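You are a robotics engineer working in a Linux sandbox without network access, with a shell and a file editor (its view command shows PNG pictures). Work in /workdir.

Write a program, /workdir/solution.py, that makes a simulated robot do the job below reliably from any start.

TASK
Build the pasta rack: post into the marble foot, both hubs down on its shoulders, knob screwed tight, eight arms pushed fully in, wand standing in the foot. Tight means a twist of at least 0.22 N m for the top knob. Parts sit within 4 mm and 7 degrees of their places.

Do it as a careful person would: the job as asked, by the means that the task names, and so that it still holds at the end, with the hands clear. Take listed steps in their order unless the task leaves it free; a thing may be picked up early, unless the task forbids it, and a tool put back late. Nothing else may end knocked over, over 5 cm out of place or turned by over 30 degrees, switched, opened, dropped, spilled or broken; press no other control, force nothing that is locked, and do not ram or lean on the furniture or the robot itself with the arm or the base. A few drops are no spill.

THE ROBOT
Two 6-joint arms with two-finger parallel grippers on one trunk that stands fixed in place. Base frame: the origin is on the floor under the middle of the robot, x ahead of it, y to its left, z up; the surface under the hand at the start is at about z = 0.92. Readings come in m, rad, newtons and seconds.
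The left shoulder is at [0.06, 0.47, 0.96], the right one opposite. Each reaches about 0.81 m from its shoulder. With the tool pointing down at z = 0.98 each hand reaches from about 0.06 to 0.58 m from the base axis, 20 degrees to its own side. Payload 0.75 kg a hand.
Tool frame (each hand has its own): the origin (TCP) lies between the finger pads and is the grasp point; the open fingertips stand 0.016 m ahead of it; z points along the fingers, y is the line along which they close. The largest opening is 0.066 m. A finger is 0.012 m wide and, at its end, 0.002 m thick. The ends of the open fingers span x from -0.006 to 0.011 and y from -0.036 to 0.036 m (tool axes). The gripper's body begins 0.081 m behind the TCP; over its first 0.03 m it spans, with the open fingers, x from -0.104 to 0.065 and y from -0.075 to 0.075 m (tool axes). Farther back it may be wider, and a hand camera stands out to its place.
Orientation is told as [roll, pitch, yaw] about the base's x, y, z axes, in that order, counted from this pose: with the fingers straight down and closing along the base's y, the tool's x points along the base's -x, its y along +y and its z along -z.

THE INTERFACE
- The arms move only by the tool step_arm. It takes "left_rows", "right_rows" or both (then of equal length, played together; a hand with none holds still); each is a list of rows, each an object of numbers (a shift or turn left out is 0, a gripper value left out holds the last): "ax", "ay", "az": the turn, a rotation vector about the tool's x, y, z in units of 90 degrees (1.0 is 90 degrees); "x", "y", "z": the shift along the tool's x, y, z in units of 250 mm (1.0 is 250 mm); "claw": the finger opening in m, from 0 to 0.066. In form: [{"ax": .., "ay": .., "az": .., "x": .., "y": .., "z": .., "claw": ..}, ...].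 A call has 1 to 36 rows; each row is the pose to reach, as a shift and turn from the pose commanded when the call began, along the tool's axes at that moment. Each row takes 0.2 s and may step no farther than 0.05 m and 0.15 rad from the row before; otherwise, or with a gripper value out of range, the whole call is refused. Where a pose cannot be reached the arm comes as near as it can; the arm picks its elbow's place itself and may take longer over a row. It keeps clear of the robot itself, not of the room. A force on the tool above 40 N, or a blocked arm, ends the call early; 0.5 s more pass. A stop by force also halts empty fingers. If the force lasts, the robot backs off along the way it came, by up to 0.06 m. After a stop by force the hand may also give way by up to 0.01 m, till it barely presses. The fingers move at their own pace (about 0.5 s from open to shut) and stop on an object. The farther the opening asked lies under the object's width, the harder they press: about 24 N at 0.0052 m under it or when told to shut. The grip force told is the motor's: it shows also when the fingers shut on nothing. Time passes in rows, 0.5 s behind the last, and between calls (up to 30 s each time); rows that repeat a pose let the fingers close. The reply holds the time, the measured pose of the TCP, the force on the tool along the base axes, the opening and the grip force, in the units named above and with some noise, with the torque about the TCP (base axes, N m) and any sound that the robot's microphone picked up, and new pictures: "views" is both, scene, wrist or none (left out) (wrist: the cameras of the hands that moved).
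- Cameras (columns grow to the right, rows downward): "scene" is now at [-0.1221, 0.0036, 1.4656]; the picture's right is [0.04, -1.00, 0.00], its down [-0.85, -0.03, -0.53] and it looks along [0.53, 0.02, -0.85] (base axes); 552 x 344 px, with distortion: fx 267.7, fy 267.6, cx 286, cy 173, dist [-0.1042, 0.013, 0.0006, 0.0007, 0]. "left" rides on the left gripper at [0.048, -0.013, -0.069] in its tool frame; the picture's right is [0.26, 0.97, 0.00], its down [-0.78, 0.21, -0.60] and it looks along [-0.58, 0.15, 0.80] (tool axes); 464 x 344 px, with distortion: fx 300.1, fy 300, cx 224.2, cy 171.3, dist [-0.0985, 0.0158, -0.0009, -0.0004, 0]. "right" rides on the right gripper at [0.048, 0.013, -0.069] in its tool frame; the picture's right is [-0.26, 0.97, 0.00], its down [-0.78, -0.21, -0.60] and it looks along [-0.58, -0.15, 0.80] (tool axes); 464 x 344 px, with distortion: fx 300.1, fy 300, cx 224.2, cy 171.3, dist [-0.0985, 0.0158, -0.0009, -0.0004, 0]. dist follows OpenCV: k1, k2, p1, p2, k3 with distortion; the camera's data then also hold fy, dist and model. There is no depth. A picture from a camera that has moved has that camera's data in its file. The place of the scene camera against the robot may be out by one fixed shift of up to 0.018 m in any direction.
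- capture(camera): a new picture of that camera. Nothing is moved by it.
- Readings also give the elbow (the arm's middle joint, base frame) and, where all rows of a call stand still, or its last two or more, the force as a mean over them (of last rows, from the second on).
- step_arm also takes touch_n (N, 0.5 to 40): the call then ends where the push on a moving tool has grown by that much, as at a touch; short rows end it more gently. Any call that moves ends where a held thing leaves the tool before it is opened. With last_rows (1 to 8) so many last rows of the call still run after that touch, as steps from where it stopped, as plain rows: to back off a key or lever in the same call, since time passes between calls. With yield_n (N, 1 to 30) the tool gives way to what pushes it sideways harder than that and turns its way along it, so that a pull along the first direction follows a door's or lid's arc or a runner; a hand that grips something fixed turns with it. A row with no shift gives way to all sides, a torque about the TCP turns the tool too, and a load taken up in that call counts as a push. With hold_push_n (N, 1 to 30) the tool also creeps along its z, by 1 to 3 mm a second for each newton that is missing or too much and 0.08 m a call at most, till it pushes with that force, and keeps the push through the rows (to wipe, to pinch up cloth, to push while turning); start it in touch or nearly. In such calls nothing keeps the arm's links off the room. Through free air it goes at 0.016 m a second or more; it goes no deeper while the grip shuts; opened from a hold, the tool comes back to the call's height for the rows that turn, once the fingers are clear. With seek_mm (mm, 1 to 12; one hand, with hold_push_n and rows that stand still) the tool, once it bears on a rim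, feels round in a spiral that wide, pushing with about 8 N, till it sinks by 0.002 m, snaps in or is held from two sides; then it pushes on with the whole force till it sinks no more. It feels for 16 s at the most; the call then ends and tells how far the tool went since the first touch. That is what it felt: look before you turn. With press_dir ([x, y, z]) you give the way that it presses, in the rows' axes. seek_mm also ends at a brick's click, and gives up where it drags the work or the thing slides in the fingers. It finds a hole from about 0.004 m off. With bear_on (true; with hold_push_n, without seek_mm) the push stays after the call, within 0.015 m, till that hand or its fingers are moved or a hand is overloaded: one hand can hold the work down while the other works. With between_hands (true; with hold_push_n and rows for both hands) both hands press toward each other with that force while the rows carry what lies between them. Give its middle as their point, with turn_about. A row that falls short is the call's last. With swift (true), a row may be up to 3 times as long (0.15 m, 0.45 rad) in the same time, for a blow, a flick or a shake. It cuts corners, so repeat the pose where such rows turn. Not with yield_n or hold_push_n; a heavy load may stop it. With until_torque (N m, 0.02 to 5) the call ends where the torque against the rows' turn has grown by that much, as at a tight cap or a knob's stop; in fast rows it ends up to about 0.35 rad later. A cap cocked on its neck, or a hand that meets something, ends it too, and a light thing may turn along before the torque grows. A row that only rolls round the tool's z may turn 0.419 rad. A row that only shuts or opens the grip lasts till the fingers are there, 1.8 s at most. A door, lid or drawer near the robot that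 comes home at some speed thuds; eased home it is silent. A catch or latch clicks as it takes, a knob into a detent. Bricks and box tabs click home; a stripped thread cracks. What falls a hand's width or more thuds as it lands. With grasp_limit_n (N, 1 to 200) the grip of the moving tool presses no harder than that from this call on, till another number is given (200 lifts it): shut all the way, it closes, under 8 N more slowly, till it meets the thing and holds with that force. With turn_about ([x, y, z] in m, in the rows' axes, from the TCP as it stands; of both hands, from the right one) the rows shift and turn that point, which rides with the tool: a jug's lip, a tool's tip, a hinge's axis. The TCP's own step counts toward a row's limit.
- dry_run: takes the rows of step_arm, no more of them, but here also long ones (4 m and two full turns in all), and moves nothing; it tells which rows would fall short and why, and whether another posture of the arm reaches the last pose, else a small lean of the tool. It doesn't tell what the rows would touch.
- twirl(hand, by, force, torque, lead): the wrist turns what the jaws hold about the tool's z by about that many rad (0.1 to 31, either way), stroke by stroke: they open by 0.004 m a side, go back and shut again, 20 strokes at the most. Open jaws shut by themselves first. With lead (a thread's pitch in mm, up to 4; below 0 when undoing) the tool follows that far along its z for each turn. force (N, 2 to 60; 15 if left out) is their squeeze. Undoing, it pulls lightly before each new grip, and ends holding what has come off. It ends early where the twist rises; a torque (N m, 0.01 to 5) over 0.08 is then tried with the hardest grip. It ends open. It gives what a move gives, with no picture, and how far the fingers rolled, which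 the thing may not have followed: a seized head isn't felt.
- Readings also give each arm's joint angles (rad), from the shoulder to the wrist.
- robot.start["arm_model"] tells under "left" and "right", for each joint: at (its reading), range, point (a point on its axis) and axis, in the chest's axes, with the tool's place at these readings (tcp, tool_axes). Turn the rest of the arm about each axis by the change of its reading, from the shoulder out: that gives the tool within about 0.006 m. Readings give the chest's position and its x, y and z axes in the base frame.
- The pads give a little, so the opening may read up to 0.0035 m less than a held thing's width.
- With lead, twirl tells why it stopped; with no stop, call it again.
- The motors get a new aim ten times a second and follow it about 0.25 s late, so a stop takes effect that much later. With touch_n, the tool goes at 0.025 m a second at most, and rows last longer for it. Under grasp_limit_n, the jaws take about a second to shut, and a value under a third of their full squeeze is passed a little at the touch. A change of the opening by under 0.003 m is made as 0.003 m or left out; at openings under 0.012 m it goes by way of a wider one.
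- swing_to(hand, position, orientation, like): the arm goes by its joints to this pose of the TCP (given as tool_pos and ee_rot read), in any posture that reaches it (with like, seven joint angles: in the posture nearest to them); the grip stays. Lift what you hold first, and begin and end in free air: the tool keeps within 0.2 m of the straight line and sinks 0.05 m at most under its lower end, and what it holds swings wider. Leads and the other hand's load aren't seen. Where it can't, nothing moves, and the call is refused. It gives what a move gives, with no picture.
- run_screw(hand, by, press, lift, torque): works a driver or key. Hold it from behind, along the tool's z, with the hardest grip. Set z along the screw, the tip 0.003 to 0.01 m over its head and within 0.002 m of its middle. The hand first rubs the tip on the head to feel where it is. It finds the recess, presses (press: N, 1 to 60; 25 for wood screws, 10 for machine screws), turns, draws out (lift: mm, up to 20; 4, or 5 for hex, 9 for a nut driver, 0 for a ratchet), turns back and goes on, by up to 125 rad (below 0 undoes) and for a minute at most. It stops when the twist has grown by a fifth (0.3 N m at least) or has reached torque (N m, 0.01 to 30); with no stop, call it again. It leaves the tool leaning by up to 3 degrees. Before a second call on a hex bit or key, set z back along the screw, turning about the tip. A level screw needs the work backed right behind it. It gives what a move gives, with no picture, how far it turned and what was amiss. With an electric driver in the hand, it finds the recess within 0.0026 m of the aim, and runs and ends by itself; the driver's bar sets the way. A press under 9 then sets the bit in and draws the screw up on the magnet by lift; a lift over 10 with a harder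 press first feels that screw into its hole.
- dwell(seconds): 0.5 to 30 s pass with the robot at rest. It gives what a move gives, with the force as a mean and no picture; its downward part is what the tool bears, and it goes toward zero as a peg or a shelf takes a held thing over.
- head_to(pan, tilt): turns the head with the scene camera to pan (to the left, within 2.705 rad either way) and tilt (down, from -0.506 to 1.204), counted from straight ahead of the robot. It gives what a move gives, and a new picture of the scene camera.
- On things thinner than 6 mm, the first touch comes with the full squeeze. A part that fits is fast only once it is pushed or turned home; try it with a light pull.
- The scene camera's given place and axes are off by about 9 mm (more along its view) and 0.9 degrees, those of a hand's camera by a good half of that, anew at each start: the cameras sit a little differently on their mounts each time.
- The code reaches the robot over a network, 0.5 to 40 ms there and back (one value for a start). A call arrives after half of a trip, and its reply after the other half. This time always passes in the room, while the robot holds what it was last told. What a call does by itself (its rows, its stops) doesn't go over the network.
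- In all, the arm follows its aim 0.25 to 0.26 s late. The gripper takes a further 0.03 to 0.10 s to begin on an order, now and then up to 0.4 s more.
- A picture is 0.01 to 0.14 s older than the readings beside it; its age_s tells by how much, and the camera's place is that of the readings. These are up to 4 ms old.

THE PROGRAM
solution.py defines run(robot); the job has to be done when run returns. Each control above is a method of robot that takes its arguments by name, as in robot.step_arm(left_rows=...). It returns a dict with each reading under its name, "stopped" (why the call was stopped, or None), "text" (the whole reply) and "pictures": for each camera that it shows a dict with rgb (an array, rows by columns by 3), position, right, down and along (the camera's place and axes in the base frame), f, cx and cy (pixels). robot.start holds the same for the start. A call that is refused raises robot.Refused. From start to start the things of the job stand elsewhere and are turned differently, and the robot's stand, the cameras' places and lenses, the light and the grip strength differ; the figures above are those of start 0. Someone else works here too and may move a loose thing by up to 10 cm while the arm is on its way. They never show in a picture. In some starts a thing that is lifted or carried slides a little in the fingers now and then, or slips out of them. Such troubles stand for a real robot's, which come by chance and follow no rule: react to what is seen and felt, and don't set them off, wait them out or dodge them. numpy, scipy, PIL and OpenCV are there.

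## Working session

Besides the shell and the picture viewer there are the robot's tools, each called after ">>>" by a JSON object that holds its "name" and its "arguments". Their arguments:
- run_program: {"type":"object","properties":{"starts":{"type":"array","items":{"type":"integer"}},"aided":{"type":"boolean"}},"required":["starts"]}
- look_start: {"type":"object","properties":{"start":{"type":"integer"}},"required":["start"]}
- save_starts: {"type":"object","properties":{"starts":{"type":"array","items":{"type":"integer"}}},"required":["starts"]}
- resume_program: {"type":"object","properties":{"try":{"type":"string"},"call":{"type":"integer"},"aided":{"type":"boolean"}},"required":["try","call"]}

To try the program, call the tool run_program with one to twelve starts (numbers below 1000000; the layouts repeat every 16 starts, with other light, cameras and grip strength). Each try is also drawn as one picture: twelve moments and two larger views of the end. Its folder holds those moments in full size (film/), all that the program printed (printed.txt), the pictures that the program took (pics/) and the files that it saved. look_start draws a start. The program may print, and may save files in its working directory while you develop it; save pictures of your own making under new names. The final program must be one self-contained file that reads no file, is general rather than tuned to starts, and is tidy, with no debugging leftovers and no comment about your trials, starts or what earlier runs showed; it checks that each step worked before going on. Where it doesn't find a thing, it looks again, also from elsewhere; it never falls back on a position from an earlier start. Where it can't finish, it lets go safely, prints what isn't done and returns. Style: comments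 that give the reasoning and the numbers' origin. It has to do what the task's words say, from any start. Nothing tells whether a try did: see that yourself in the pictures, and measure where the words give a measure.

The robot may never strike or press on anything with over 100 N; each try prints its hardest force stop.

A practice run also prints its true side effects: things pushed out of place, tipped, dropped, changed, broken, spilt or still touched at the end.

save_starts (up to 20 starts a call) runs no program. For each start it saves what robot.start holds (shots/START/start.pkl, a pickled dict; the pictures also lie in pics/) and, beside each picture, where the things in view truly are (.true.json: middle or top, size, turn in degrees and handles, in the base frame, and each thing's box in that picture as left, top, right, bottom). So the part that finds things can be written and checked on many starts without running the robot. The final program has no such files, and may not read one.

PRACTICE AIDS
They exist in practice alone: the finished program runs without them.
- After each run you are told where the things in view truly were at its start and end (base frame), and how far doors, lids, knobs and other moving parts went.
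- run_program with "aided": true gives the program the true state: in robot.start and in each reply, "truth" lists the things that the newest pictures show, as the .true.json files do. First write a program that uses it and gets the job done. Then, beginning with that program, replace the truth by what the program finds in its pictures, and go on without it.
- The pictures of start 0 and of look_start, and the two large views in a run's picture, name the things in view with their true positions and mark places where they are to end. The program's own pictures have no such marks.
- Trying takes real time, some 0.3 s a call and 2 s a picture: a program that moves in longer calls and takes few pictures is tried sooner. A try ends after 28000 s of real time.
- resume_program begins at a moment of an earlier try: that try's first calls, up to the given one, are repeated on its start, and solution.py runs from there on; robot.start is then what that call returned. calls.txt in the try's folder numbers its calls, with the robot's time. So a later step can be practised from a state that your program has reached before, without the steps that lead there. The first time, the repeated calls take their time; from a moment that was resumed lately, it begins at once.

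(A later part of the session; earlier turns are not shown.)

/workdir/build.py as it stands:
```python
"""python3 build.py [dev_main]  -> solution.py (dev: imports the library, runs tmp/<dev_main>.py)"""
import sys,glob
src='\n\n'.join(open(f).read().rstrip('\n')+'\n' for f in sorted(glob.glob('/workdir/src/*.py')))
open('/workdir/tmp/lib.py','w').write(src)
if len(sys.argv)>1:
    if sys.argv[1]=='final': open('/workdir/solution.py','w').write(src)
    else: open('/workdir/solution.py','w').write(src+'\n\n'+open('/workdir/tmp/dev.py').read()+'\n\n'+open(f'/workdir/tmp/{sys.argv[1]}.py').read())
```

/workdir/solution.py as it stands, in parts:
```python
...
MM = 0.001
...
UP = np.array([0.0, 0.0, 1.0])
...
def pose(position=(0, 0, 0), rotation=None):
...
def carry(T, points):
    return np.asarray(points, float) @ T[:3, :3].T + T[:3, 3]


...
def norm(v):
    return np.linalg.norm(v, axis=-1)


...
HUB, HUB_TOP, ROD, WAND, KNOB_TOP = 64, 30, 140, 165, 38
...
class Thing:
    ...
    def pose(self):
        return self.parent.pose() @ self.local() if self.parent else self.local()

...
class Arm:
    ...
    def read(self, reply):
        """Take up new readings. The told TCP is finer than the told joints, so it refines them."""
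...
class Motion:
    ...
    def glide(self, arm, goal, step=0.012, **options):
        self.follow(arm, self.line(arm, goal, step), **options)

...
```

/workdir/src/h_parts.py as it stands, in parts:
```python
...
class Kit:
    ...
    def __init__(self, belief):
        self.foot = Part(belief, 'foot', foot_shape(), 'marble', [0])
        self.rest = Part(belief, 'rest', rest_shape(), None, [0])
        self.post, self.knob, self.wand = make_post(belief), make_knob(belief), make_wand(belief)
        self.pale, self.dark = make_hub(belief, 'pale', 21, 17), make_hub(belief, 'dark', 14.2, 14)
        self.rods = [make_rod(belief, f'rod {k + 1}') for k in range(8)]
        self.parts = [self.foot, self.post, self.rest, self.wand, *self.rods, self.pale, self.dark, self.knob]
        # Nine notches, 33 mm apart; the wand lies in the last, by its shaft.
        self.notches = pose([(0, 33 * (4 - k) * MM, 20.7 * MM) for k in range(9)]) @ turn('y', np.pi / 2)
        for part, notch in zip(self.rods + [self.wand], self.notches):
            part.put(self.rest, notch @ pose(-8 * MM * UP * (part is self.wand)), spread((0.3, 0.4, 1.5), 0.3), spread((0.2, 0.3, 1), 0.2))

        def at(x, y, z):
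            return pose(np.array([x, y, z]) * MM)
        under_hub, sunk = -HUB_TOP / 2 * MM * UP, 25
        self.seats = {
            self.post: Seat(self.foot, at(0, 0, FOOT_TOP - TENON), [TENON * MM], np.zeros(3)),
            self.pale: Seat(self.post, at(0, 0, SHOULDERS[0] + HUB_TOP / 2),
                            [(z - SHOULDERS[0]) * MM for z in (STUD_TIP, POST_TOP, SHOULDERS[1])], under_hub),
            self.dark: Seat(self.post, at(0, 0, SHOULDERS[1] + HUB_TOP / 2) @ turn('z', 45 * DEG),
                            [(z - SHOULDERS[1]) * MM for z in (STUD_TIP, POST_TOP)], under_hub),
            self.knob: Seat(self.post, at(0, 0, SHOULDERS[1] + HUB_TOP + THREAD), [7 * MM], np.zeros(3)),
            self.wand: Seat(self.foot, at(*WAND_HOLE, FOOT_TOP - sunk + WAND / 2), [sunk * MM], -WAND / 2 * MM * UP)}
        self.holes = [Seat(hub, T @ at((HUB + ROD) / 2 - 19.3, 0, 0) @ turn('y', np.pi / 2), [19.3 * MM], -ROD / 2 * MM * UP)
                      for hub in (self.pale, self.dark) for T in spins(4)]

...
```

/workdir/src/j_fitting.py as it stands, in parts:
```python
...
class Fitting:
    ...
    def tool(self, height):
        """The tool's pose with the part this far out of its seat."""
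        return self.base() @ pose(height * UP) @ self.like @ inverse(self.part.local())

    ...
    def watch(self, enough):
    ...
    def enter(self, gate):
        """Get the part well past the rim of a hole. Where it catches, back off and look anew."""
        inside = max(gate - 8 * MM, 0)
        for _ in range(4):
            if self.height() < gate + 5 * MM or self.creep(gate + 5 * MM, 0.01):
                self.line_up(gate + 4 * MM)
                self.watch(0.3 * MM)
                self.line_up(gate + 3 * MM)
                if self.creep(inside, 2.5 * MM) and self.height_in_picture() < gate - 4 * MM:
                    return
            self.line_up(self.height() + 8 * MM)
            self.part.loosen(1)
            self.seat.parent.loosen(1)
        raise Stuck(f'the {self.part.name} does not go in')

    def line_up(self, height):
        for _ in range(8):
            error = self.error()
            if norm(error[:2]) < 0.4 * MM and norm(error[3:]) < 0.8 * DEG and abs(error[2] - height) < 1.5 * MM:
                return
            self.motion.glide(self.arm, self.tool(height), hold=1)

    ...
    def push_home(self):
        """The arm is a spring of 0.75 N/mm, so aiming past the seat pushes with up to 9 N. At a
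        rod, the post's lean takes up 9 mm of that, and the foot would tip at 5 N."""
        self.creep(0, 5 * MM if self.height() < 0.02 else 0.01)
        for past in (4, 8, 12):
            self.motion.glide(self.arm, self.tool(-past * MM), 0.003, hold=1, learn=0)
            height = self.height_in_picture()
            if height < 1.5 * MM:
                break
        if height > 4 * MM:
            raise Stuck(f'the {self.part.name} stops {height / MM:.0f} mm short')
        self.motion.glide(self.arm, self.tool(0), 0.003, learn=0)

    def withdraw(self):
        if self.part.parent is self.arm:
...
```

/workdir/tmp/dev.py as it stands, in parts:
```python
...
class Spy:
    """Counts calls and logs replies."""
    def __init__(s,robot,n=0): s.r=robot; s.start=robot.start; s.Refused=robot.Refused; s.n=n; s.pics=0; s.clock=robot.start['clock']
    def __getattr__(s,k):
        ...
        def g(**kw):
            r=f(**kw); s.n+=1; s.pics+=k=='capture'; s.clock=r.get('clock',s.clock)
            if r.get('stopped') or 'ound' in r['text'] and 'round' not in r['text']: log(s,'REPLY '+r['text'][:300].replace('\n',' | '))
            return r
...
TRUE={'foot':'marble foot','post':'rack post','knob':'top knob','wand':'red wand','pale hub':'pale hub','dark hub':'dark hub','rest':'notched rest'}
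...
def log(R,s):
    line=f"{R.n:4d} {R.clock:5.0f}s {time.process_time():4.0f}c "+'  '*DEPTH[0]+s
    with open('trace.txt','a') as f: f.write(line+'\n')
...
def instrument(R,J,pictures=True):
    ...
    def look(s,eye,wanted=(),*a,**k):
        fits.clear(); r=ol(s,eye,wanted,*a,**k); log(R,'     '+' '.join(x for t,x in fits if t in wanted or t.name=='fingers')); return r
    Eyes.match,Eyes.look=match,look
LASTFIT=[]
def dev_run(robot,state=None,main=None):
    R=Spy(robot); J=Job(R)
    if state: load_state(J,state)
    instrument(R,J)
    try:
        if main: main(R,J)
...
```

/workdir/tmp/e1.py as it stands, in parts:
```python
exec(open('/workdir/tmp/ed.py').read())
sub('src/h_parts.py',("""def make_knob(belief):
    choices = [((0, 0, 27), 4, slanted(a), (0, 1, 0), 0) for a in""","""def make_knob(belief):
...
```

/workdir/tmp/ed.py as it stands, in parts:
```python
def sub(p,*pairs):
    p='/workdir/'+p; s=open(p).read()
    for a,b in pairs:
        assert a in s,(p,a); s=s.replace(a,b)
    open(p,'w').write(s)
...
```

```bash
cd /workdir && for d in runs/019_*; do echo $d $(stat -c '%y' $d/solution.py $d/survey.pkl $d/film.png | cut -c12-19 | tr '\n' ' ') $(tail -1 $d/calls.txt | cut -c1-60) $(tail -1 $d/printed.txt | cut -c1-100); done; tail -3 runs/020_start0/calls.txt | cut -c1-200; cat tmp/ed.py; cat tmp/m1.py
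```

```text
runs/019_start17 07:15:38 07:16:49 00:00:00 30 84.9 s step_arm
runs/019_start18 07:15:38 07:16:56 00:00:00 32 97.3 s step_arm
runs/019_start19 07:15:38 07:16:48 00:00:00 31 85.6 s step_arm
runs/019_start20 07:15:21 07:17:00 00:00:00 36 122.3 s step_arm
runs/019_start21 07:15:21 07:16:32 00:00:00 32 84.0 s step_arm
runs/019_start22 07:15:21 07:16:50 00:00:00 32 110.8 s step_arm
runs/019_start23 07:15:22 07:16:44 00:00:00 33 100.7 s step_arm
runs/019_start24 07:15:38 07:17:01 00:00:00 33 104.2 s step_arm
1175 2028.2 s capture
1176 2030.1 s step_arm
1177 2031.6 s step_arm
def sub(p,*pairs):
    p='/workdir/'+p; s=open(p).read()
    for a,b in pairs:
        assert a in s,(p,a); s=s.replace(a,b)
    open(p,'w').write(s)
def between(p,a,b,new):
    p='/workdir/'+p; s=open(p).read(); i=s.index(a); j=len(s) if b is None else s.index(b,i)
    open(p,'w').write(s[:i]+new+s[j:])
exec(open('/workdir/tmp/mock.py').read())
for st in map(int,sys.argv[1:]):
    J=mock(st); H=J.hands; K=world(H,truth_things(st%16)); H.headroom=0.042
    if st>=16: K.foot.lay(K.foot.pose()@turn('z',np.random.default_rng(st).uniform(0,7)),1)
    print('\n',st,'foot',K.foot.pose()[:2,3],round(heading(K.foot.pose()[:3,0])/DEG))
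    n=[0]; oh=H.hand_over
    def ho(*a): n[0]+=1; oh(*a)
    H.hand_over=ho
    while J.todo():
        part,seat=J.todo()[0]; t=time.time(); n[0]=0
        try:
            c=H.fetch(part,seat); F=Fitting(H,part,seat,c); F.stage(); F.line_up(0); F.release(); part.home=True
            print(f'{part.name[:4] if "rod" not in part.name else short(seat)[1]+short(seat).split(":")[1]}:{c.arm.name[0]}{n[0]} {c.score:.1f} {time.time()-t:.0f}s',end=' | ',flush=True)
            if part is K.knob: S=Screwing(H); print('arc',S.arm.name[0],len(S.angles),end=' | ')
        except Stuck as e:
            print(f'{part.name} {short(seat)}: FAIL {e}',end=' | '); part.lodge(seat,0,1e-4); part.home=True; H.kept_free=[]
            for a in H.arms: a.q=HOME.copy(); a.aim=a.q; H.motion.fingers(a,WIDE_OPEN)
    print('time',H.rows*0.2)
```

```bash
cd /workdir && python3 - <<'E'
exec(open('tmp/ed.py').read())
sub('src/h_parts.py',("-HUB_TOP / 2 * MM * UP, 25","-HUB_TOP / 2 * MM * UP, 28"))
sub('src/j_fitting.py',("self.watch(0.3 * MM)","self.watch(0.65 * MM)"),
 ("""        self.motion.glide(self.arm, self.tool(0), 0.003, learn=0)

    def withdraw""","""        # Ease off, but not quite: the arm may overshoot by 2 mm and would draw the part out again.
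        self.motion.glide(self.arm, self.tool(-2.5 * MM), 0.003, learn=0)

    def withdraw"""),
 ("""        for _ in range(8):
            error = self.error()
            if norm(error[:2]) < 0.4 * MM and""","""        for count in range(8):
            error = self.error()
            if norm(error[:2]) < (0.4 + 0.03 * count) * MM and"""),
 ("self.line_up(gate + 4 * MM)\n","if norm(self.error()[:2]) > 1.2 * MM:\n                    self.line_up(gate + 4 * MM)\n"))
sub('tmp/dev.py',("""            if r.get('stopped') or""","""            if r.get('truth'):
                s.truth=r['truth']['things'] if isinstance(r['truth'],dict) else r['truth']
                if k in('capture','head_to'):
                    with open('truth.jsonl','a') as f_: f_.write(json.dumps([s.n,[[t['name'],t['centre'],t['yaw'],t['tilt']] for t in s.truth]])+'\\n')
            if r.get('stopped') or"""),
 ("s.n=n; s.pics=0;","s.n=n; s.pics=0; s.truth=[];"),
 ("""log(R,'     '+' '.join(x for t,x in fits if t in wanted or t.name=='fingers')); return r""",
  """log(R,'     '+' '.join(x for t,x in fits if t in wanted or t.name=='fingers')+''.join(vs_truth(R,t) for t in wanted)); return r"""),
 ("LASTFIT=[]","""LASTFIT=[]
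def vs_truth(R,part):
    c=[np.array(t['centre']) for t in R.truth if t['name']==TRUE.get(part.name,'rack arm')]
    if not c or not part.known: return ''
    at=carry(part.pose(),part.middle+(0.0175*UP if part.name=='foot' else 0)); d=min((at-x for x in c),key=norm)
    return f' | {part.name} off {np.round(d/MM).astype(int)}'"""))
E
grep -n "truth" runs/020_start0/calls.txt | head -2; grep -n "truth" tmp/*.py | grep "\['truth'\]" | head -5; python3 build.py full && python3 -c "
import ast;ast.parse(open('/workdir/solution.py').read())"
```

```text
tmp/dev.py:28:                s.truth=r['truth']['things'] if isinstance(r['truth'],dict) else r['truth']
tmp/o1.py:7:    if s==17: print(cam,[k for k in r],r['pictures'][cam].keys(), r['truth'] if not isinstance(r['truth'],dict) else r['truth'].keys())
tmp/off.py:10:        yield s,st,views,views[0][1]['truth']
tmp/x4.py:5:    t=r['truth']; t=t['things'] if isinstance(t,dict) else t
```

>>> {"name": "run_program", "arguments": {"starts": [1,2,3,4,5,6,7,8,9,10,11,12], "aided": true}}

```text
start 1: the program crashed; ended at 182 s after 80 calls; force stops 0; side effects: none; picture: runs/021_start1/film.png
truly, at the start (base frame, m): marble foot middle [0.426, -0.01, 0.937], turned 66.0 degrees; rack post middle [0.329, 0.286, 0.933], turned 88.0 degrees; pale hub middle [0.415, 0.229, 0.935], turned 22.0 degrees; dark hub middle [0.429, 0.347, 0.935], turned 53.0 degrees; rack arm middle [0.386, -0.184, 0.941], turned -2.0 degrees; rack arm middle [0.385, -0.217, 0.941], turned -2.0 degrees; rack arm middle [0.383, -0.25, 0.941], turned -2.0 degrees; rack arm middle [0.382, -0.283, 0.941], turned -2.0 degrees; rack arm middle [0.381, -0.316, 0.941], turned -2.0 degrees; rack arm middle [0.38, -0.349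, 0.941], turned -2.0 degrees; rack arm middle [0.378, -0.382, 0.941], turned -2.0 degrees; rack arm middle [0.377, -0.415, 0.941], turned -2.0 degrees; red wand middle [0.368, -0.447, 0.941], turned -92.0 degrees; top knob middle [0.487, 0.132, 0.939], turned -75.0 degrees; notched rest middle [0.381, -0.317, 0.93], turned -92.0 degrees; water jug middle [0.62, -0.32, 1.0], turned -90.0 degrees
truly, at the end (base frame, m): marble foot middle [0.426, -0.01, 0.937], turned 66.0 degrees; rack post middle [0.426, -0.01, 1.091], turned 156.0 degrees; pale hub middle [0.415, 0.229, 0.935], turned 22.0 degrees; dark hub middle [0.429, 0.347, 0.935], turned 53.0 degrees; rack arm middle [0.386, -0.184, 0.941], turned -2.0 degrees; rack arm middle [0.385, -0.217, 0.941], turned -2.0 degrees; rack arm middle [0.383, -0.25, 0.941], turned -2.0 degrees; rack arm middle [0.382, -0.283, 0.941], turned -2.0 degrees; rack arm middle [0.381, -0.316, 0.941], turned -2.0 degrees; rack arm middle [0.38, -0.349, 0.941], turned -2.0 degrees; rack arm middle [0.378, -0.382, 0.941], turned -2.0 degrees; rack arm middle [0.377, -0.415, 0.941], turned -2.0 degrees; red wand middle [0.368, -0.447, 0.941], turned -92.0 degrees; top knob middle [0.487, 0.132, 0.939], turned -75.0 degrees; kitchen scale tare button middle [0.574, 0.275, 0.939], slid to -0.0 (shut 0.0, open 0.002); walnut middle [0.58, 0.12, 0.951], turned -168.0 degrees
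truly, parts that move: kitchen scale tare button slides from 0 (shut) to 2 (open) mm: -0 at the start, -0 to -0 on the way, -0 at the end
calls 80 pictures 22 sim 182s cpu 20s wall 232s
Traceback (most recent call last):
  File "solution.py", line 2299, in run
    dev_run(robot)
    ~~~~~~~^^^^^^^
  File "solution.py", line 2293, in dev_run
    else: J.build(); J.finish()
          ~~~~~~~^^
  File "solution.py", line 1960, in build
    self.fit(*self.todo()[0])
    ~~~~~~~~^^^^^^^^^^^^^^^^^
  File "solution.py", line 2248, in g
    try: r=f(*a,**k)
           ~^^^^^^^^
  File "solution.py", line 2260, in fit
    save_state(s,f'{R.n:04d}'); return of(s,part,seat)
                                       ~~^^^^^^^^^^^^^
  File "solution.py", line 2066, in fit
    fitting = Fitting(self.hands, part, seat, self.hands.fetch(part, seat))
                                              ~~~~~~~~~~~~~~~~^^^^^^^^^^^^
  File "solution.py", line 2248, in g
    try: r=f(*a,**k)
           ~^^^^^^^^
  File "solution.py", line 1680, in fetch
    self.pick(part, choice)
    ~~~~~~~~~^^^^^^^^^^^^^^
  File "solution.py", line 1543, in pick
    self.take(part, choice)
    ~~~~~~~~~^^^^^^^^^^^^^^
  File "solution.py", line 2248, in g
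    try: r=f(*a,**k)
           ~^^^^^^^^
  File "solution.py", line 1536, in take
    self.glance()
    ~~~~~~~~~~~^^
  File "solution.py", line 1476, in glance
    view = eyes.capture(eyes.head)
  File "solution.py", line 1015, in capture
    picture = self.robot.capture(camera=eye.name)['pictures'][eye.name]
              ~~~~~~~~~~~~~~~~~~^^^^^^^^^^^^^^^^^
  File "solution.py", line 2173, in g
    with open('truth.jsonl','a') as f_: f_.write(json.dumps([s.n,[[t['name'],t['centre'],t['yaw'],t['tilt']] for t in s.truth]])+'\n')
                                                                                         ~^^^^^^^
KeyError: 'yaw'

start 2: the program crashed; ended at 50 s after 17 calls; force stops 0; side effects: none; picture: runs/021_start2/film.png
truly, at the start (base frame, m): marble foot middle [0.43, -0.031, 0.937], turned -97.0 degrees; rack post middle [0.34, 0.305, 0.933], turned 91.0 degrees; pale hub middle [0.533, 0.289, 0.935], turned 118.0 degrees; dark hub middle [0.452, 0.123, 0.935], turned -26.0 degrees; rack arm middle [0.44, -0.158, 0.941], turned 5.0 degrees; rack arm middle [0.443, -0.191, 0.941], turned 5.0 degrees; rack arm middle [0.445, -0.224, 0.941], turned 5.0 degrees; rack arm middle [0.448, -0.257, 0.941], turned 5.0 degrees; rack arm middle [0.451, -0.29, 0.941], turned 5.0 degrees; rack arm middle [0.454, -0.323, 0.941], turned 5.0 degrees; rack arm middle [0.456, -0.355, 0.941], turned 5.0 degrees; rack arm middle [0.459, -0.388, 0.941], turned 5.0 degrees; red wand middle [0.454, -0.422, 0.941], turned -85.0 degrees; top knob middle [0.4, 0.45, 0.939], turned -165.0 degrees; notched rest middle [0.451, -0.291, 0.93], turned -85.0 degrees; water jug middle [0.67, -0.32, 1.0], turned -90.0 degrees
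truly, at the end (base frame, m): marble foot middle [0.43, -0.031, 0.937], turned -97.0 degrees; rack post middle [0.34, 0.305, 0.933], turned 91.0 degrees; pale hub middle [0.533, 0.289, 0.935], turned 118.0 degrees; dark hub middle [0.452, 0.123, 0.935], turned -26.0 degrees; rack arm middle [0.44, -0.158, 0.941], turned 5.0 degrees; rack arm middle [0.443, -0.191, 0.941], turned 5.0 degrees; rack arm middle [0.445, -0.224, 0.941], turned 5.0 degrees; rack arm middle [0.448, -0.257, 0.941], turned 5.0 degrees; rack arm middle [0.451, -0.29, 0.941], turned 5.0 degrees; rack arm middle [0.454, -0.323, 0.941], turned 5.0 degrees; rack arm middle [0.456, -0.355, 0.941], turned 5.0 degrees; rack arm middle [0.459, -0.388, 0.941], turned 5.0 degrees; red wand middle [0.454, -0.422, 0.941], turned -85.0 degrees; top knob middle [0.4, 0.45, 0.939], turned -165.0 degrees; kitchen scale tare button middle [0.624, 0.275, 0.939], slid to -0.0 (shut 0.0, open 0.002); walnut middle [0.63, 0.12, 0.951], turned -168.0 degrees
truly, parts that move: kitchen scale tare button slides from 0 (shut) to 2 (open) mm: -0 at the start, -0 to -0 on the way, -0 at the end
calls 17 pictures 4 sim 50s cpu 11s wall 71s
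Traceback (most recent call last):
  File "solution.py", line 2299, in run
    dev_run(robot)
    ~~~~~~~^^^^^^^
  File "solution.py", line 2293, in dev_run
    else: J.build(); J.finish()
          ~~~~~~~^^
  File "solution.py", line 1959, in build
    self.get_ready(use_head=setbacks[left] % 3 < 2)
    ~~~~~~~~~~~~~~^^^^^^^^^^^^^^^^^^^^^^^^^^^^^^^^^
  File "solution.py", line 1984, in get_ready
    self.calibrate(arm)
    ~~~~~~~~~~~~~~^^^^^
  File "solution.py", line 2248, in g
    try: r=f(*a,**k)
           ~^^^^^^^^
  File "solution.py", line 2056, in calibrate
    if not self.eyes.look(arm, [target], (0,)) and target is foot:
           ~~~~~~~~~~~~~~^^^^^^^^^^^^^^^^^^^^^
  File "solution.py", line 2225, in look
    r=Eyes.look(E,eye,wanted,*a,**k); im=draw(E,E.view,list(H.things)+([eye.fingers] if eye is not E.head else []),sc)
  File "solution.py", line 2279, in look
    fits.clear(); r=ol(s,eye,wanted,*a,**k); log(R,'     '+' '.join(x for t,x in fits if t in wanted or t.name=='fingers')+''.join(vs_truth(R,t) for t in wanted)); return r
                    ~~^^^^^^^^^^^^^^^^^^^^^
  File "solution.py", line 2248, in g
    try: r=f(*a,**k)
           ~^^^^^^^^
  File "solution.py", line 1023, in look
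    view = self.capture(eye)
  File "solution.py", line 1015, in capture
    picture = self.robot.capture(camera=eye.name)['pictures'][eye.name]
              ~~~~~~~~~~~~~~~~~~^^^^^^^^^^^^^^^^^
  File "solution.py", line 2173, in g
    with open('truth.jsonl','a') as f_: f_.write(json.dumps([s.n,[[t['name'],t['centre'],t['yaw'],t['tilt']] for t in s.truth]])+'\n')
                                                                                         ~^^^^^^^
KeyError: 'yaw'

start 3: the program crashed; ended at 204 s after 97 calls; force stops 0; side effects: none; picture: runs/021_start3/film.png
truly, at the start (base frame, m): marble foot middle [0.398, -0.013, 0.937], turned 94.0 degrees; rack post middle [0.297, 0.311, 0.933], turned 93.0 degrees; pale hub middle [0.384, 0.218, 0.935], turned -87.0 degrees; dark hub middle [0.488, 0.145, 0.935], turned -85.0 degrees; rack arm middle [0.327, -0.145, 0.941], turned 14.0 degrees; rack arm middle [0.335, -0.177, 0.941], turned 14.0 degrees; rack arm middle [0.343, -0.209, 0.941], turned 14.0 degrees; rack arm middle [0.351, -0.241, 0.941], turned 14.0 degrees; rack arm middle [0.358, -0.273, 0.941], turned 14.0 degrees; rack arm middle [0.366, -0.305, 0.941], turned 14.0 degrees; rack arm middle [0.374, -0.337, 0.941], turned 14.0 degrees; rack arm middle [0.382, -0.369, 0.941], turned 14.0 degrees; red wand middle [0.383, -0.403, 0.941], turned -76.0 degrees; top knob middle [0.407, 0.318, 0.939], turned -77.0 degrees; notched rest middle [0.359, -0.274, 0.93], turned -76.0 degrees; water jug middle [0.62, -0.32, 1.0], turned -90.0 degrees
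truly, at the end (base frame, m): marble foot middle [0.398, -0.013, 0.937], turned 94.0 degrees; rack post middle [0.398, -0.013, 1.091], turned 94.0 degrees; pale hub middle [0.384, 0.218, 0.935], turned -87.0 degrees; dark hub middle [0.488, 0.145, 0.935], turned -85.0 degrees; rack arm middle [0.327, -0.145, 0.941], turned 14.0 degrees; rack arm middle [0.335, -0.177, 0.941], turned 14.0 degrees; rack arm middle [0.343, -0.209, 0.941], turned 14.0 degrees; rack arm middle [0.351, -0.241, 0.941], turned 14.0 degrees; rack arm middle [0.358, -0.273, 0.941], turned 14.0 degrees; rack arm middle [0.366, -0.305, 0.941], turned 14.0 degrees; rack arm middle [0.374, -0.337, 0.941], turned 14.0 degrees; rack arm middle [0.382, -0.369, 0.941], turned 14.0 degrees; red wand middle [0.383, -0.403, 0.941], turned -76.0 degrees; top knob middle [0.407, 0.318, 0.939], turned -77.0 degrees; kitchen scale tare button middle [0.574, 0.275, 0.939], slid to -0.0 (shut 0.0, open 0.002); walnut middle [0.58, 0.12, 0.951], turned -168.0 degrees
truly, parts that move: kitchen scale tare button slides from 0 (shut) to 2 (open) mm: -0 at the start, -0 to -0 on the way, -0 at the end
3, in _run_module_as_main
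  File "<frozen runpy>", line 88, in _run_code
  File "solution.py", line 2299, in run
    dev_run(robot)
    ~~~~~~~^^^^^^^
  File "solution.py", line 2293, in dev_run
    else: J.build(); J.finish()
          ~~~~~~~^^
  File "solution.py", line 1960, in build
    self.fit(*self.todo()[0])
    ~~~~~~~~^^^^^^^^^^^^^^^^^
  File "solution.py", line 2248, in g
    try: r=f(*a,**k)
           ~^^^^^^^^
  File "solution.py", line 2260, in fit
    save_state(s,f'{R.n:04d}'); return of(s,part,seat)
                                       ~~^^^^^^^^^^^^^
  File "solution.py", line 2066, in fit
    fitting = Fitting(self.hands, part, seat, self.hands.fetch(part, seat))
                                              ~~~~~~~~~~~~~~~~^^^^^^^^^^^^
  File "solution.py", line 2248, in g
    try: r=f(*a,**k)
           ~^^^^^^^^
  File "solution.py", line 1680, in fetch
    self.pick(part, choice)
    ~~~~~~~~~^^^^^^^^^^^^^^
  File "solution.py", line 1543, in pick
    self.take(part, choice)
    ~~~~~~~~~^^^^^^^^^^^^^^
  File "solution.py", line 2248, in g
    try: r=f(*a,**k)
           ~^^^^^^^^
  File "solution.py", line 1538, in take
    self.sighted(arm, part)
    ~~~~~~~~~~~~^^^^^^^^^^^
  File "solution.py", line 1527, in sighted
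    if not self.eyes.look(arm, [part], (0, 3, 9)):
           ~~~~~~~~~~~~~~^^^^^^^^^^^^^^^^^^^^^^^^
  File "solution.py", line 2225, in look
    r=Eyes.look(E,eye,wanted,*a,**k); im=draw(E,E.view,list(H.things)+([eye.fingers] if eye is not E.head else []),sc)
  File "solution.py", line 2279, in look
    fits.clear(); r=ol(s,eye,wanted,*a,**k); log(R,'     '+' '.join(x for t,x in fits if t in wanted or t.name=='fingers')+''.join(vs_truth(R,t) for t in wanted)); return r
                    ~~^^^^^^^^^^^^^^^^^^^^^
  File "solution.py", line 2248, in g
    try: r=f(*a,**k)
           ~^^^^^^^^
  File "solution.py", line 1023, in look
    view = self.capture(eye)
  File "solution.py", line 1015, in capture
    picture = self.robot.capture(camera=eye.name)['pictures'][eye.name]
              ~~~~~~~~~~~~~~~~~~^^^^^^^^^^^^^^^^^
  File "solution.py", line 2173, in g
    with open('truth.jsonl','a') as f_: f_.write(json.dumps([s.n,[[t['name'],t['centre'],t['yaw'],t['tilt']] for t in s.truth]])+'\n')
                                                                                         ~^^^^^^^
KeyError: 'yaw'

start 4: the program crashed; ended at 42 s after 15 calls; force stops 0; side effects: none; picture: runs/021_start4/film.png
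truly, at the start (base frame, m): marble foot middle [0.379, 0.002, 0.937], turned 97.0 degrees; rack post middle [0.319, 0.319, 0.933], turned 85.0 degrees; pale hub middle [0.486, 0.302, 0.935], turned 163.0 degrees; dark hub middle [0.482, 0.173, 0.935], turned -100.0 degrees; rack arm middle [0.38, -0.155, 0.941], turned 7.0 degrees; rack arm middle [0.384, -0.188, 0.941], turned 7.0 degrees; rack arm middle [0.388, -0.22, 0.941], turned 7.0 degrees; rack arm middle [0.392, -0.253, 0.941], turned 7.0 degrees; rack arm middle [0.396, -0.286, 0.941], turned 7.0 degrees; rack arm middle [0.4, -0.319, 0.941], turned 7.0 degrees; rack arm middle [0.405, -0.351, 0.941], turned 7.0 degrees; rack arm middle [0.409, -0.384, 0.941], turned 7.0 degrees; red wand middle [0.405, -0.418, 0.941], turned -83.0 degrees; top knob middle [0.43, 0.398, 0.939], turned -128.0 degrees; notched rest middle [0.396, -0.287, 0.93], turned -83.0 degrees; water jug middle [0.62, -0.32, 1.0], turned -90.0 degrees
truly, at the end (base frame, m): marble foot middle [0.379, 0.002, 0.937], turned 97.0 degrees; rack post middle [0.319, 0.319, 0.933], turned 85.0 degrees; pale hub middle [0.486, 0.302, 0.935], turned 163.0 degrees; dark hub middle [0.482, 0.173, 0.935], turned -100.0 degrees; rack arm middle [0.38, -0.155, 0.941], turned 7.0 degrees; rack arm middle [0.384, -0.188, 0.941], turned 7.0 degrees; rack arm middle [0.388, -0.22, 0.941], turned 7.0 degrees; rack arm middle [0.392, -0.253, 0.941], turned 7.0 degrees; rack arm middle [0.396, -0.286, 0.941], turned 7.0 degrees; rack arm middle [0.4, -0.319, 0.941], turned 7.0 degrees; rack arm middle [0.405, -0.351, 0.941], turned 7.0 degrees; rack arm middle [0.409, -0.384, 0.941], turned 7.0 degrees; red wand middle [0.405, -0.418, 0.941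], turned -83.0 degrees; top knob middle [0.43, 0.398, 0.939], turned -128.0 degrees; kitchen scale tare button middle [0.574, 0.275, 0.939], slid to -0.0 (shut 0.0, open 0.002); walnut middle [0.58, 0.12, 0.951], turned -168.0 degrees
truly, parts that move: kitchen scale tare button slides from 0 (shut) to 2 (open) mm: -0 at the start, -0 to -0 on the way, -0 at the end
calls 15 pictures 4 sim 42s cpu 13s wall 62s
Traceback (most recent call last):
  File "solution.py", line 2299, in run
    dev_run(robot)
    ~~~~~~~^^^^^^^
  File "solution.py", line 2293, in dev_run
    else: J.build(); J.finish()
          ~~~~~~~^^
  File "solution.py", line 1959, in build
    self.get_ready(use_head=setbacks[left] % 3 < 2)
    ~~~~~~~~~~~~~~^^^^^^^^^^^^^^^^^^^^^^^^^^^^^^^^^
  File "solution.py", line 1984, in get_ready
    self.calibrate(arm)
    ~~~~~~~~~~~~~~^^^^^
  File "solution.py", line 2248, in g
    try: r=f(*a,**k)
           ~^^^^^^^^
  File "solution.py", line 2056, in calibrate
    if not self.eyes.look(arm, [target], (0,)) and target is foot:
           ~~~~~~~~~~~~~~^^^^^^^^^^^^^^^^^^^^^
  File "solution.py", line 2225, in look
    r=Eyes.look(E,eye,wanted,*a,**k); im=draw(E,E.view,list(H.things)+([eye.fingers] if eye is not E.head else []),sc)
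  File "solution.py", line 2279, in look
    fits.clear(); r=ol(s,eye,wanted,*a,**k); log(R,'     '+' '.join(x for t,x in fits if t in wanted or t.name=='fingers')+''.join(vs_truth(R,t) for t in wanted)); return r
                    ~~^^^^^^^^^^^^^^^^^^^^^
  File "solution.py", line 2248, in g
    try: r=f(*a,**k)
           ~^^^^^^^^
  File "solution.py", line 1023, in look
    view = self.capture(eye)
  File "solution.py", line 1015, in capture
    picture = self.robot.capture(camera=eye.name)['pictures'][eye.name]
              ~~~~~~~~~~~~~~~~~~^^^^^^^^^^^^^^^^^
  File "solution.py", line 2173, in g
    with open('truth.jsonl','a') as f_: f_.write(json.dumps([s.n,[[t['name'],t['centre'],t['yaw'],t['tilt']] for t in s.truth]])+'\n')
                                                                                         ~^^^^^^^
KeyError: 'yaw'

start 5: the program crashed; ended at 191 s after 82 calls; force stops 0; side effects: none; picture: runs/021_start5/film.png
truly, at the start (base frame, m): marble foot middle [0.403, 0.007, 0.937], turned -155.0 degrees; rack post middle [0.289, 0.315, 0.933], turned 88.0 degrees; pale hub middle [0.473, 0.335, 0.935], turned 13.0 degrees; dark hub middle [0.383, 0.193, 0.935], turned 69.0 degrees; rack arm middle [0.419, -0.201, 0.941], turned -5.0 degrees; rack arm middle [0.416, -0.234, 0.941], turned -5.0 degrees; rack arm middle [0.413, -0.267, 0.941], turned -5.0 degrees; rack arm middle [0.41, -0.3, 0.941], turned -5.0 degrees; rack arm middle [0.407, -0.333, 0.941], turned -5.0 degrees; rack arm middle [0.404, -0.366, 0.941], turned -5.0 degrees; rack arm middle [0.402, -0.398, 0.941], turned -5.0 degrees; rack arm middle [0.399, -0.431, 0.941], turned -5.0 degrees; red wand middle [0.388, -0.463, 0.941], turned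 -95.0 degrees; top knob middle [0.476, 0.436, 0.939], turned -114.0 degrees; notched rest middle [0.407, -0.334, 0.93], turned -95.0 degrees; tumbler middle [0.58, -0.46, 0.968], turned 176.0 degrees
truly, at the end (base frame, m): marble foot middle [0.403, 0.007, 0.937], turned -155.0 degrees; rack post middle [0.403, 0.007, 1.091], turned 115.0 degrees; pale hub middle [0.473, 0.335, 0.935], turned 13.0 degrees; dark hub middle [0.383, 0.193, 0.935], turned 69.0 degrees; rack arm middle [0.419, -0.201, 0.941], turned -5.0 degrees; rack arm middle [0.416, -0.234, 0.941], turned -5.0 degrees; rack arm middle [0.413, -0.267, 0.941], turned -5.0 degrees; rack arm middle [0.41, -0.3, 0.941], turned -5.0 degrees; rack arm middle [0.407, -0.333, 0.941], turned -5.0 degrees; rack arm middle [0.404, -0.366, 0.941], turned -5.0 degrees; rack arm middle [0.402, -0.398, 0.941], turned -5.0 degrees; rack arm middle [0.399, -0.431, 0.941], turned -5.0 degrees; red wand middle [0.388, -0.463, 0.941], turned -95.0 degrees; top knob middle [0.476, 0.436, 0.939], turned -114.0 degrees; kitchen scale tare button middle [0.574, 0.275, 0.939], slid to -0.0 (shut 0.0, open 0.002); kitchen scale middle [0.66, 0.33, 0.929], turned -90.0 degrees
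truly, parts that move: kitchen scale tare button slides from 0 (shut) to 2 (open) mm: -0 at the start, -0 to -0 on the way, -0 at the end
calls 82 pictures 22 sim 191s cpu 19s wall 250s
Traceback (most recent call last):
  File "solution.py", line 2299, in run
    dev_run(robot)
    ~~~~~~~^^^^^^^
  File "solution.py", line 2293, in dev_run
    else: J.build(); J.finish()
          ~~~~~~~^^
  File "solution.py", line 1960, in build
    self.fit(*self.todo()[0])
    ~~~~~~~~^^^^^^^^^^^^^^^^^
  File "solution.py", line 2248, in g
    try: r=f(*a,**k)
           ~^^^^^^^^
  File "solution.py", line 2260, in fit
    save_state(s,f'{R.n:04d}'); return of(s,part,seat)
                                       ~~^^^^^^^^^^^^^
  File "solution.py", line 2066, in fit
    fitting = Fitting(self.hands, part, seat, self.hands.fetch(part, seat))
                                              ~~~~~~~~~~~~~~~~^^^^^^^^^^^^
  File "solution.py", line 2248, in g
    try: r=f(*a,**k)
           ~^^^^^^^^
  File "solution.py", line 1680, in fetch
    self.pick(part, choice)
    ~~~~~~~~~^^^^^^^^^^^^^^
  File "solution.py", line 1543, in pick
    self.take(part, choice)
    ~~~~~~~~~^^^^^^^^^^^^^^
  File "solution.py", line 2248, in g
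    try: r=f(*a,**k)
           ~^^^^^^^^
  File "solution.py", line 1536, in take
    self.glance()
    ~~~~~~~~~~~^^
  File "solution.py", line 1476, in glance
    view = eyes.capture(eyes.head)
  File "solution.py", line 1015, in capture
    picture = self.robot.capture(camera=eye.name)['pictures'][eye.name]
              ~~~~~~~~~~~~~~~~~~^^^^^^^^^^^^^^^^^
  File "solution.py", line 2173, in g
    with open('truth.jsonl','a') as f_: f_.write(json.dumps([s.n,[[t['name'],t['centre'],t['yaw'],t['tilt']] for t in s.truth]])+'\n')
                                                                                         ~^^^^^^^
KeyError: 'yaw'

start 6: the program crashed; ended at 203 s after 89 calls; force stops 0; side effects: none; picture: runs/021_start6/film.png
truly, at the start (base frame, m): marble foot middle [0.42, 0.0, 0.937], turned 86.0 degrees; rack post middle [0.3, 0.23, 0.933], turned 91.0 degrees; pale hub middle [0.432, 0.473, 0.935], turned 110.0 degrees; dark hub middle [0.394, 0.289, 0.935], turned -40.0 degrees; rack arm middle [0.392, -0.179, 0.941], turned 1.0 degrees; rack arm middle [0.393, -0.212, 0.941], turned 1.0 degrees; rack arm middle [0.394, -0.245, 0.941], turned 1.0 degrees; rack arm middle [0.395, -0.278, 0.941], turned 1.0 degrees; rack arm middle [0.395, -0.311, 0.941], turned 1.0 degrees; rack arm middle [0.396, -0.344, 0.941], turned 1.0 degrees; rack arm middle [0.397, -0.377, 0.941], turned 1.0 degrees; rack arm middle [0.397, -0.41, 0.941], turned 1.0 degrees; red wand middle [0.391, -0.443, 0.941], turned -89.0 degrees; top knob middle [0.459, 0.386, 0.939], turned 163.0 degrees; notched rest middle [0.395, -0.312, 0.93], turned -89.0 degrees; water jug middle [0.62, -0.32, 1.0], turned -90.0 degrees
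truly, at the end (base frame, m): marble foot middle [0.42, 0.0, 0.937], turned 86.0 degrees; rack post middle [0.42, 0.0, 1.091], turned 176.0 degrees; pale hub middle [0.432, 0.473, 0.935], turned 110.0 degrees; dark hub middle [0.394, 0.289, 0.935], turned -40.0 degrees; rack arm middle [0.392, -0.179, 0.941], turned 1.0 degrees; rack arm middle [0.393, -0.212, 0.941], turned 1.0 degrees; rack arm middle [0.394, -0.245, 0.941], turned 1.0 degrees; rack arm middle [0.395, -0.278, 0.941], turned 1.0 degrees; rack arm middle [0.395, -0.311, 0.941], turned 1.0 degrees; rack arm middle [0.396, -0.344, 0.941], turned 1.0 degrees; rack arm middle [0.397, -0.377, 0.941], turned 1.0 degrees; rack arm middle [0.397, -0.41, 0.941], turned 1.0 degrees; red wand middle [0.391, -0.443, 0.941], turned -89.0 degrees; top knob middle [0.459, 0.386, 0.939], turned 163.0 degrees; strawberry middle [0.58, -0.03, 0.949], turned -178.0 degrees; kitchen scale tare button middle [0.574, 0.275, 0.939], slid to -0.0 (shut 0.0, open 0.002)
truly, parts that move: kitchen scale tare button slides from 0 (shut) to 2 (open) mm: -0 at the start, -0 to -0 on the way, -0 at the end
3, in _run_module_as_main
  File "<frozen runpy>", line 88, in _run_code
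  File "solution.py", line 2299, in run
    dev_run(robot)
    ~~~~~~~^^^^^^^
  File "solution.py", line 2293, in dev_run
    else: J.build(); J.finish()
          ~~~~~~~^^
  File "solution.py", line 1960, in build
    self.fit(*self.todo()[0])
    ~~~~~~~~^^^^^^^^^^^^^^^^^
  File "solution.py", line 2248, in g
    try: r=f(*a,**k)
           ~^^^^^^^^
  File "solution.py", line 2260, in fit
    save_state(s,f'{R.n:04d}'); return of(s,part,seat)
                                       ~~^^^^^^^^^^^^^
  File "solution.py", line 2066, in fit
    fitting = Fitting(self.hands, part, seat, self.hands.fetch(part, seat))
                                              ~~~~~~~~~~~~~~~~^^^^^^^^^^^^
  File "solution.py", line 2248, in g
    try: r=f(*a,**k)
           ~^^^^^^^^
  File "solution.py", line 1680, in fetch
    self.pick(part, choice)
    ~~~~~~~~~^^^^^^^^^^^^^^
  File "solution.py", line 1543, in pick
    self.take(part, choice)
    ~~~~~~~~~^^^^^^^^^^^^^^
  File "solution.py", line 2248, in g
    try: r=f(*a,**k)
           ~^^^^^^^^
  File "solution.py", line 1538, in take
    self.sighted(arm, part)
    ~~~~~~~~~~~~^^^^^^^^^^^
  File "solution.py", line 1527, in sighted
    if not self.eyes.look(arm, [part], (0, 3, 9)):
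           ~~~~~~~~~~~~~~^^^^^^^^^^^^^^^^^^^^^^^^
  File "solution.py", line 2225, in look
    r=Eyes.look(E,eye,wanted,*a,**k); im=draw(E,E.view,list(H.things)+([eye.fingers] if eye is not E.head else []),sc)
  File "solution.py", line 2279, in look
    fits.clear(); r=ol(s,eye,wanted,*a,**k); log(R,'     '+' '.join(x for t,x in fits if t in wanted or t.name=='fingers')+''.join(vs_truth(R,t) for t in wanted)); return r
                    ~~^^^^^^^^^^^^^^^^^^^^^
  File "solution.py", line 2248, in g
    try: r=f(*a,**k)
           ~^^^^^^^^
  File "solution.py", line 1023, in look
    view = self.capture(eye)
  File "solution.py", line 1015, in capture
    picture = self.robot.capture(camera=eye.name)['pictures'][eye.name]
              ~~~~~~~~~~~~~~~~~~^^^^^^^^^^^^^^^^^
  File "solution.py", line 2173, in g
    with open('truth.jsonl','a') as f_: f_.write(json.dumps([s.n,[[t['name'],t['centre'],t['yaw'],t['tilt']] for t in s.truth]])+'\n')
                                                                                         ~^^^^^^^
KeyError: 'yaw'

start 7: the program crashed; ended at 39 s after 15 calls; force stops 0; side effects: none; picture: runs/021_start7/film.png
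truly, at the start (base frame, m): marble foot middle [0.366, -0.008, 0.937], turned 102.0 degrees; rack post middle [0.296, 0.309, 0.933], turned 88.0 degrees; pale hub middle [0.387, 0.203, 0.935], turned -54.0 degrees; dark hub middle [0.491, 0.185, 0.935], turned -177.0 degrees; rack arm middle [0.386, -0.183, 0.941], turned -10.0 degrees; rack arm middle [0.381, -0.216, 0.941], turned -10.0 degrees; rack arm middle [0.375, -0.248, 0.941], turned -10.0 degrees; rack arm middle [0.37, -0.281, 0.941], turned -10.0 degrees; rack arm middle [0.364, -0.313, 0.941], turned -10.0 degrees; rack arm middle [0.359, -0.346, 0.941], turned -10.0 degrees; rack arm middle [0.353, -0.379, 0.941], turned -10.0 degrees; rack arm middle [0.348, -0.411, 0.941], turned -10.0 degrees; red wand middle [0.335, -0.442, 0.941], turned -100.0 degrees; top knob middle [0.494, 0.308, 0.939], turned -173.0 degrees; notched rest middle [0.364, -0.315, 0.93], turned -100.0 degrees; water jug middle [0.62, -0.32, 1.0], turned -90.0 degrees
truly, at the end (base frame, m): marble foot middle [0.366, -0.008, 0.937], turned 102.0 degrees; rack post middle [0.296, 0.309, 0.933], turned 88.0 degrees; pale hub middle [0.387, 0.203, 0.935], turned -54.0 degrees; dark hub middle [0.491, 0.185, 0.935], turned -177.0 degrees; rack arm middle [0.386, -0.183, 0.941], turned -10.0 degrees; rack arm middle [0.381, -0.216, 0.941], turned -10.0 degrees; rack arm middle [0.375, -0.248, 0.941], turned -10.0 degrees; rack arm middle [0.37, -0.281, 0.941], turned -10.0 degrees; rack arm middle [0.364, -0.313, 0.941], turned -10.0 degrees; rack arm middle [0.359, -0.346, 0.941], turned -10.0 degrees; rack arm middle [0.353, -0.379, 0.941], turned -10.0 degrees; rack arm middle [0.348, -0.411, 0.941], turned -10.0 degrees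; red wand middle [0.335, -0.442, 0.941], turned -100.0 degrees; top knob middle [0.494, 0.308, 0.939], turned -173.0 degrees; kitchen scale tare button middle [0.574, 0.275, 0.939], slid to -0.0 (shut 0.0, open 0.002); kitchen scale middle [0.66, 0.33, 0.929], turned -90.0 degrees
truly, parts that move: kitchen scale tare button slides from 0 (shut) to 2 (open) mm: -0 at the start, -0 to -0 on the way, -0 at the end
calls 15 pictures 4 sim 39s cpu 10s wall 58s
Traceback (most recent call last):
  File "solution.py", line 2299, in run
    dev_run(robot)
    ~~~~~~~^^^^^^^
  File "solution.py", line 2293, in dev_run
    else: J.build(); J.finish()
          ~~~~~~~^^
  File "solution.py", line 1959, in build
    self.get_ready(use_head=setbacks[left] % 3 < 2)
    ~~~~~~~~~~~~~~^^^^^^^^^^^^^^^^^^^^^^^^^^^^^^^^^
  File "solution.py", line 1984, in get_ready
    self.calibrate(arm)
    ~~~~~~~~~~~~~~^^^^^
  File "solution.py", line 2248, in g
    try: r=f(*a,**k)
           ~^^^^^^^^
  File "solution.py", line 2056, in calibrate
    if not self.eyes.look(arm, [target], (0,)) and target is foot:
           ~~~~~~~~~~~~~~^^^^^^^^^^^^^^^^^^^^^
  File "solution.py", line 2225, in look
    r=Eyes.look(E,eye,wanted,*a,**k); im=draw(E,E.view,list(H.things)+([eye.fingers] if eye is not E.head else []),sc)
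  File "solution.py", line 2279, in look
    fits.clear(); r=ol(s,eye,wanted,*a,**k); log(R,'     '+' '.join(x for t,x in fits if t in wanted or t.name=='fingers')+''.join(vs_truth(R,t) for t in wanted)); return r
                    ~~^^^^^^^^^^^^^^^^^^^^^
  File "solution.py", line 2248, in g
    try: r=f(*a,**k)
           ~^^^^^^^^
  File "solution.py", line 1023, in look
    view = self.capture(eye)
  File "solution.py", line 1015, in capture
    picture = self.robot.capture(camera=eye.name)['pictures'][eye.name]
              ~~~~~~~~~~~~~~~~~~^^^^^^^^^^^^^^^^^
  File "solution.py", line 2173, in g
    with open('truth.jsonl','a') as f_: f_.write(json.dumps([s.n,[[t['name'],t['centre'],t['yaw'],t['tilt']] for t in s.truth]])+'\n')
                                                                                         ~^^^^^^^
KeyError: 'yaw'

start 8: the program crashed; ended at 22 s after 10 calls; force stops 0; side effects: none; picture: runs/021_start8/film.png
truly, at the start (base frame, m): marble foot middle [0.403, 0.011, 0.937], turned -69.0 degrees; rack post middle [0.302, 0.287, 0.933], turned 91.0 degrees; pale hub middle [0.432, 0.311, 0.935], turned -174.0 degrees; dark hub middle [0.385, 0.193, 0.935], turned -180.0 degrees; rack arm middle [0.444, -0.143, 0.941], turned -2.0 degrees; rack arm middle [0.443, -0.176, 0.941], turned -2.0 degrees; rack arm middle [0.441, -0.209, 0.941], turned -2.0 degrees; rack arm middle [0.44, -0.242, 0.941], turned -2.0 degrees; rack arm middle [0.439, -0.275, 0.941], turned -2.0 degrees; rack arm middle [0.438, -0.308, 0.941], turned -2.0 degrees; rack arm middle [0.436, -0.341, 0.941], turned -2.0 degrees; rack arm middle [0.435, -0.374, 0.941], turned -2.0 degrees; red wand middle [0.426, -0.406, 0.941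], turned -92.0 degrees; top knob middle [0.434, 0.397, 0.939], turned -131.0 degrees; notched rest middle [0.439, -0.276, 0.93], turned -92.0 degrees; water jug middle [0.62, -0.32, 1.0], turned -90.0 degrees
truly, at the end (base frame, m): marble foot middle [0.403, 0.011, 0.937], turned -69.0 degrees; rack post middle [0.302, 0.287, 0.933], turned 91.0 degrees; pale hub middle [0.432, 0.311, 0.935], turned -174.0 degrees; dark hub middle [0.385, 0.193, 0.935], turned -180.0 degrees; rack arm middle [0.444, -0.143, 0.941], turned -2.0 degrees; rack arm middle [0.443, -0.176, 0.941], turned -2.0 degrees; rack arm middle [0.441, -0.209, 0.941], turned -2.0 degrees; rack arm middle [0.44, -0.242, 0.941], turned -2.0 degrees; rack arm middle [0.439, -0.275, 0.941], turned -2.0 degrees; rack arm middle [0.438, -0.308, 0.941], turned -2.0 degrees; rack arm middle [0.436, -0.341, 0.941], turned -2.0 degrees; rack arm middle [0.435, -0.374, 0.941], turned -2.0 degrees; red wand middle [0.426, -0.406, 0.941], turned -92.0 degrees; top knob middle [0.434, 0.397, 0.939], turned -131.0 degrees; walnut middle [0.58, 0.12, 0.951], turned -168.0 degrees; pasta dough middle [0.6, 0.05, 0.952], turned -90.0 degrees
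truly, parts that move: kitchen scale tare button slides from 0 (shut) to 2 (open) mm: -0 at the start, -0 to -0 on the way, -0 at the end
calls 10 pictures 2 sim 22s cpu 9s wall 40s
Traceback (most recent call last):
  File "solution.py", line 2299, in run
    dev_run(robot)
    ~~~~~~~^^^^^^^
  File "solution.py", line 2293, in dev_run
    else: J.build(); J.finish()
          ~~~~~~~^^
  File "solution.py", line 1959, in build
    self.get_ready(use_head=setbacks[left] % 3 < 2)
    ~~~~~~~~~~~~~~^^^^^^^^^^^^^^^^^^^^^^^^^^^^^^^^^
  File "solution.py", line 1984, in get_ready
    self.calibrate(arm)
    ~~~~~~~~~~~~~~^^^^^
  File "solution.py", line 2248, in g
    try: r=f(*a,**k)
           ~^^^^^^^^
  File "solution.py", line 2056, in calibrate
    if not self.eyes.look(arm, [target], (0,)) and target is foot:
           ~~~~~~~~~~~~~~^^^^^^^^^^^^^^^^^^^^^
  File "solution.py", line 2225, in look
    r=Eyes.look(E,eye,wanted,*a,**k); im=draw(E,E.view,list(H.things)+([eye.fingers] if eye is not E.head else []),sc)
  File "solution.py", line 2279, in look
    fits.clear(); r=ol(s,eye,wanted,*a,**k); log(R,'     '+' '.join(x for t,x in fits if t in wanted or t.name=='fingers')+''.join(vs_truth(R,t) for t in wanted)); return r
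                    ~~^^^^^^^^^^^^^^^^^^^^^
  File "solution.py", line 2248, in g
    try: r=f(*a,**k)
           ~^^^^^^^^
  File "solution.py", line 1023, in look
    view = self.capture(eye)
  File "solution.py", line 1015, in capture
    picture = self.robot.capture(camera=eye.name)['pictures'][eye.name]
              ~~~~~~~~~~~~~~~~~~^^^^^^^^^^^^^^^^^
  File "solution.py", line 2173, in g
    with open('truth.jsonl','a') as f_: f_.write(json.dumps([s.n,[[t['name'],t['centre'],t['yaw'],t['tilt']] for t in s.truth]])+'\n')
                                                                                         ~^^^^^^^
KeyError: 'yaw'

start 9: the program crashed; ended at 36 s after 14 calls; force stops 0; side effects: none; picture: runs/021_start9/film.png
truly, at the start (base frame, m): marble foot middle [0.415, -0.002, 0.937], turned -157.0 degrees; rack post middle [0.296, 0.293, 0.933], turned 94.0 degrees; pale hub middle [0.471, 0.302, 0.935], turned 33.0 degrees; dark hub middle [0.39, 0.179, 0.935], turned 103.0 degrees; rack arm middle [0.363, -0.167, 0.941], turned -3.0 degrees; rack arm middle [0.361, -0.2, 0.941], turned -3.0 degrees; rack arm middle [0.359, -0.233, 0.941], turned -3.0 degrees; rack arm middle [0.358, -0.266, 0.941], turned -3.0 degrees; rack arm middle [0.356, -0.299, 0.941], turned -3.0 degrees; rack arm middle [0.354, -0.332, 0.941], turned -3.0 degrees; rack arm middle [0.352, -0.364, 0.941], turned -3.0 degrees; rack arm middle [0.35, -0.397, 0.941], turned -3.0 degrees; red wand middle [0.341, -0.43, 0.941], turned -93.0 degrees; top knob middle [0.401, 0.41, 0.939], turned 114.0 degrees; notched rest middle [0.356, -0.3, 0.93], turned -93.0 degrees; water jug middle [0.62, -0.32, 1.0], turned -90.0 degrees
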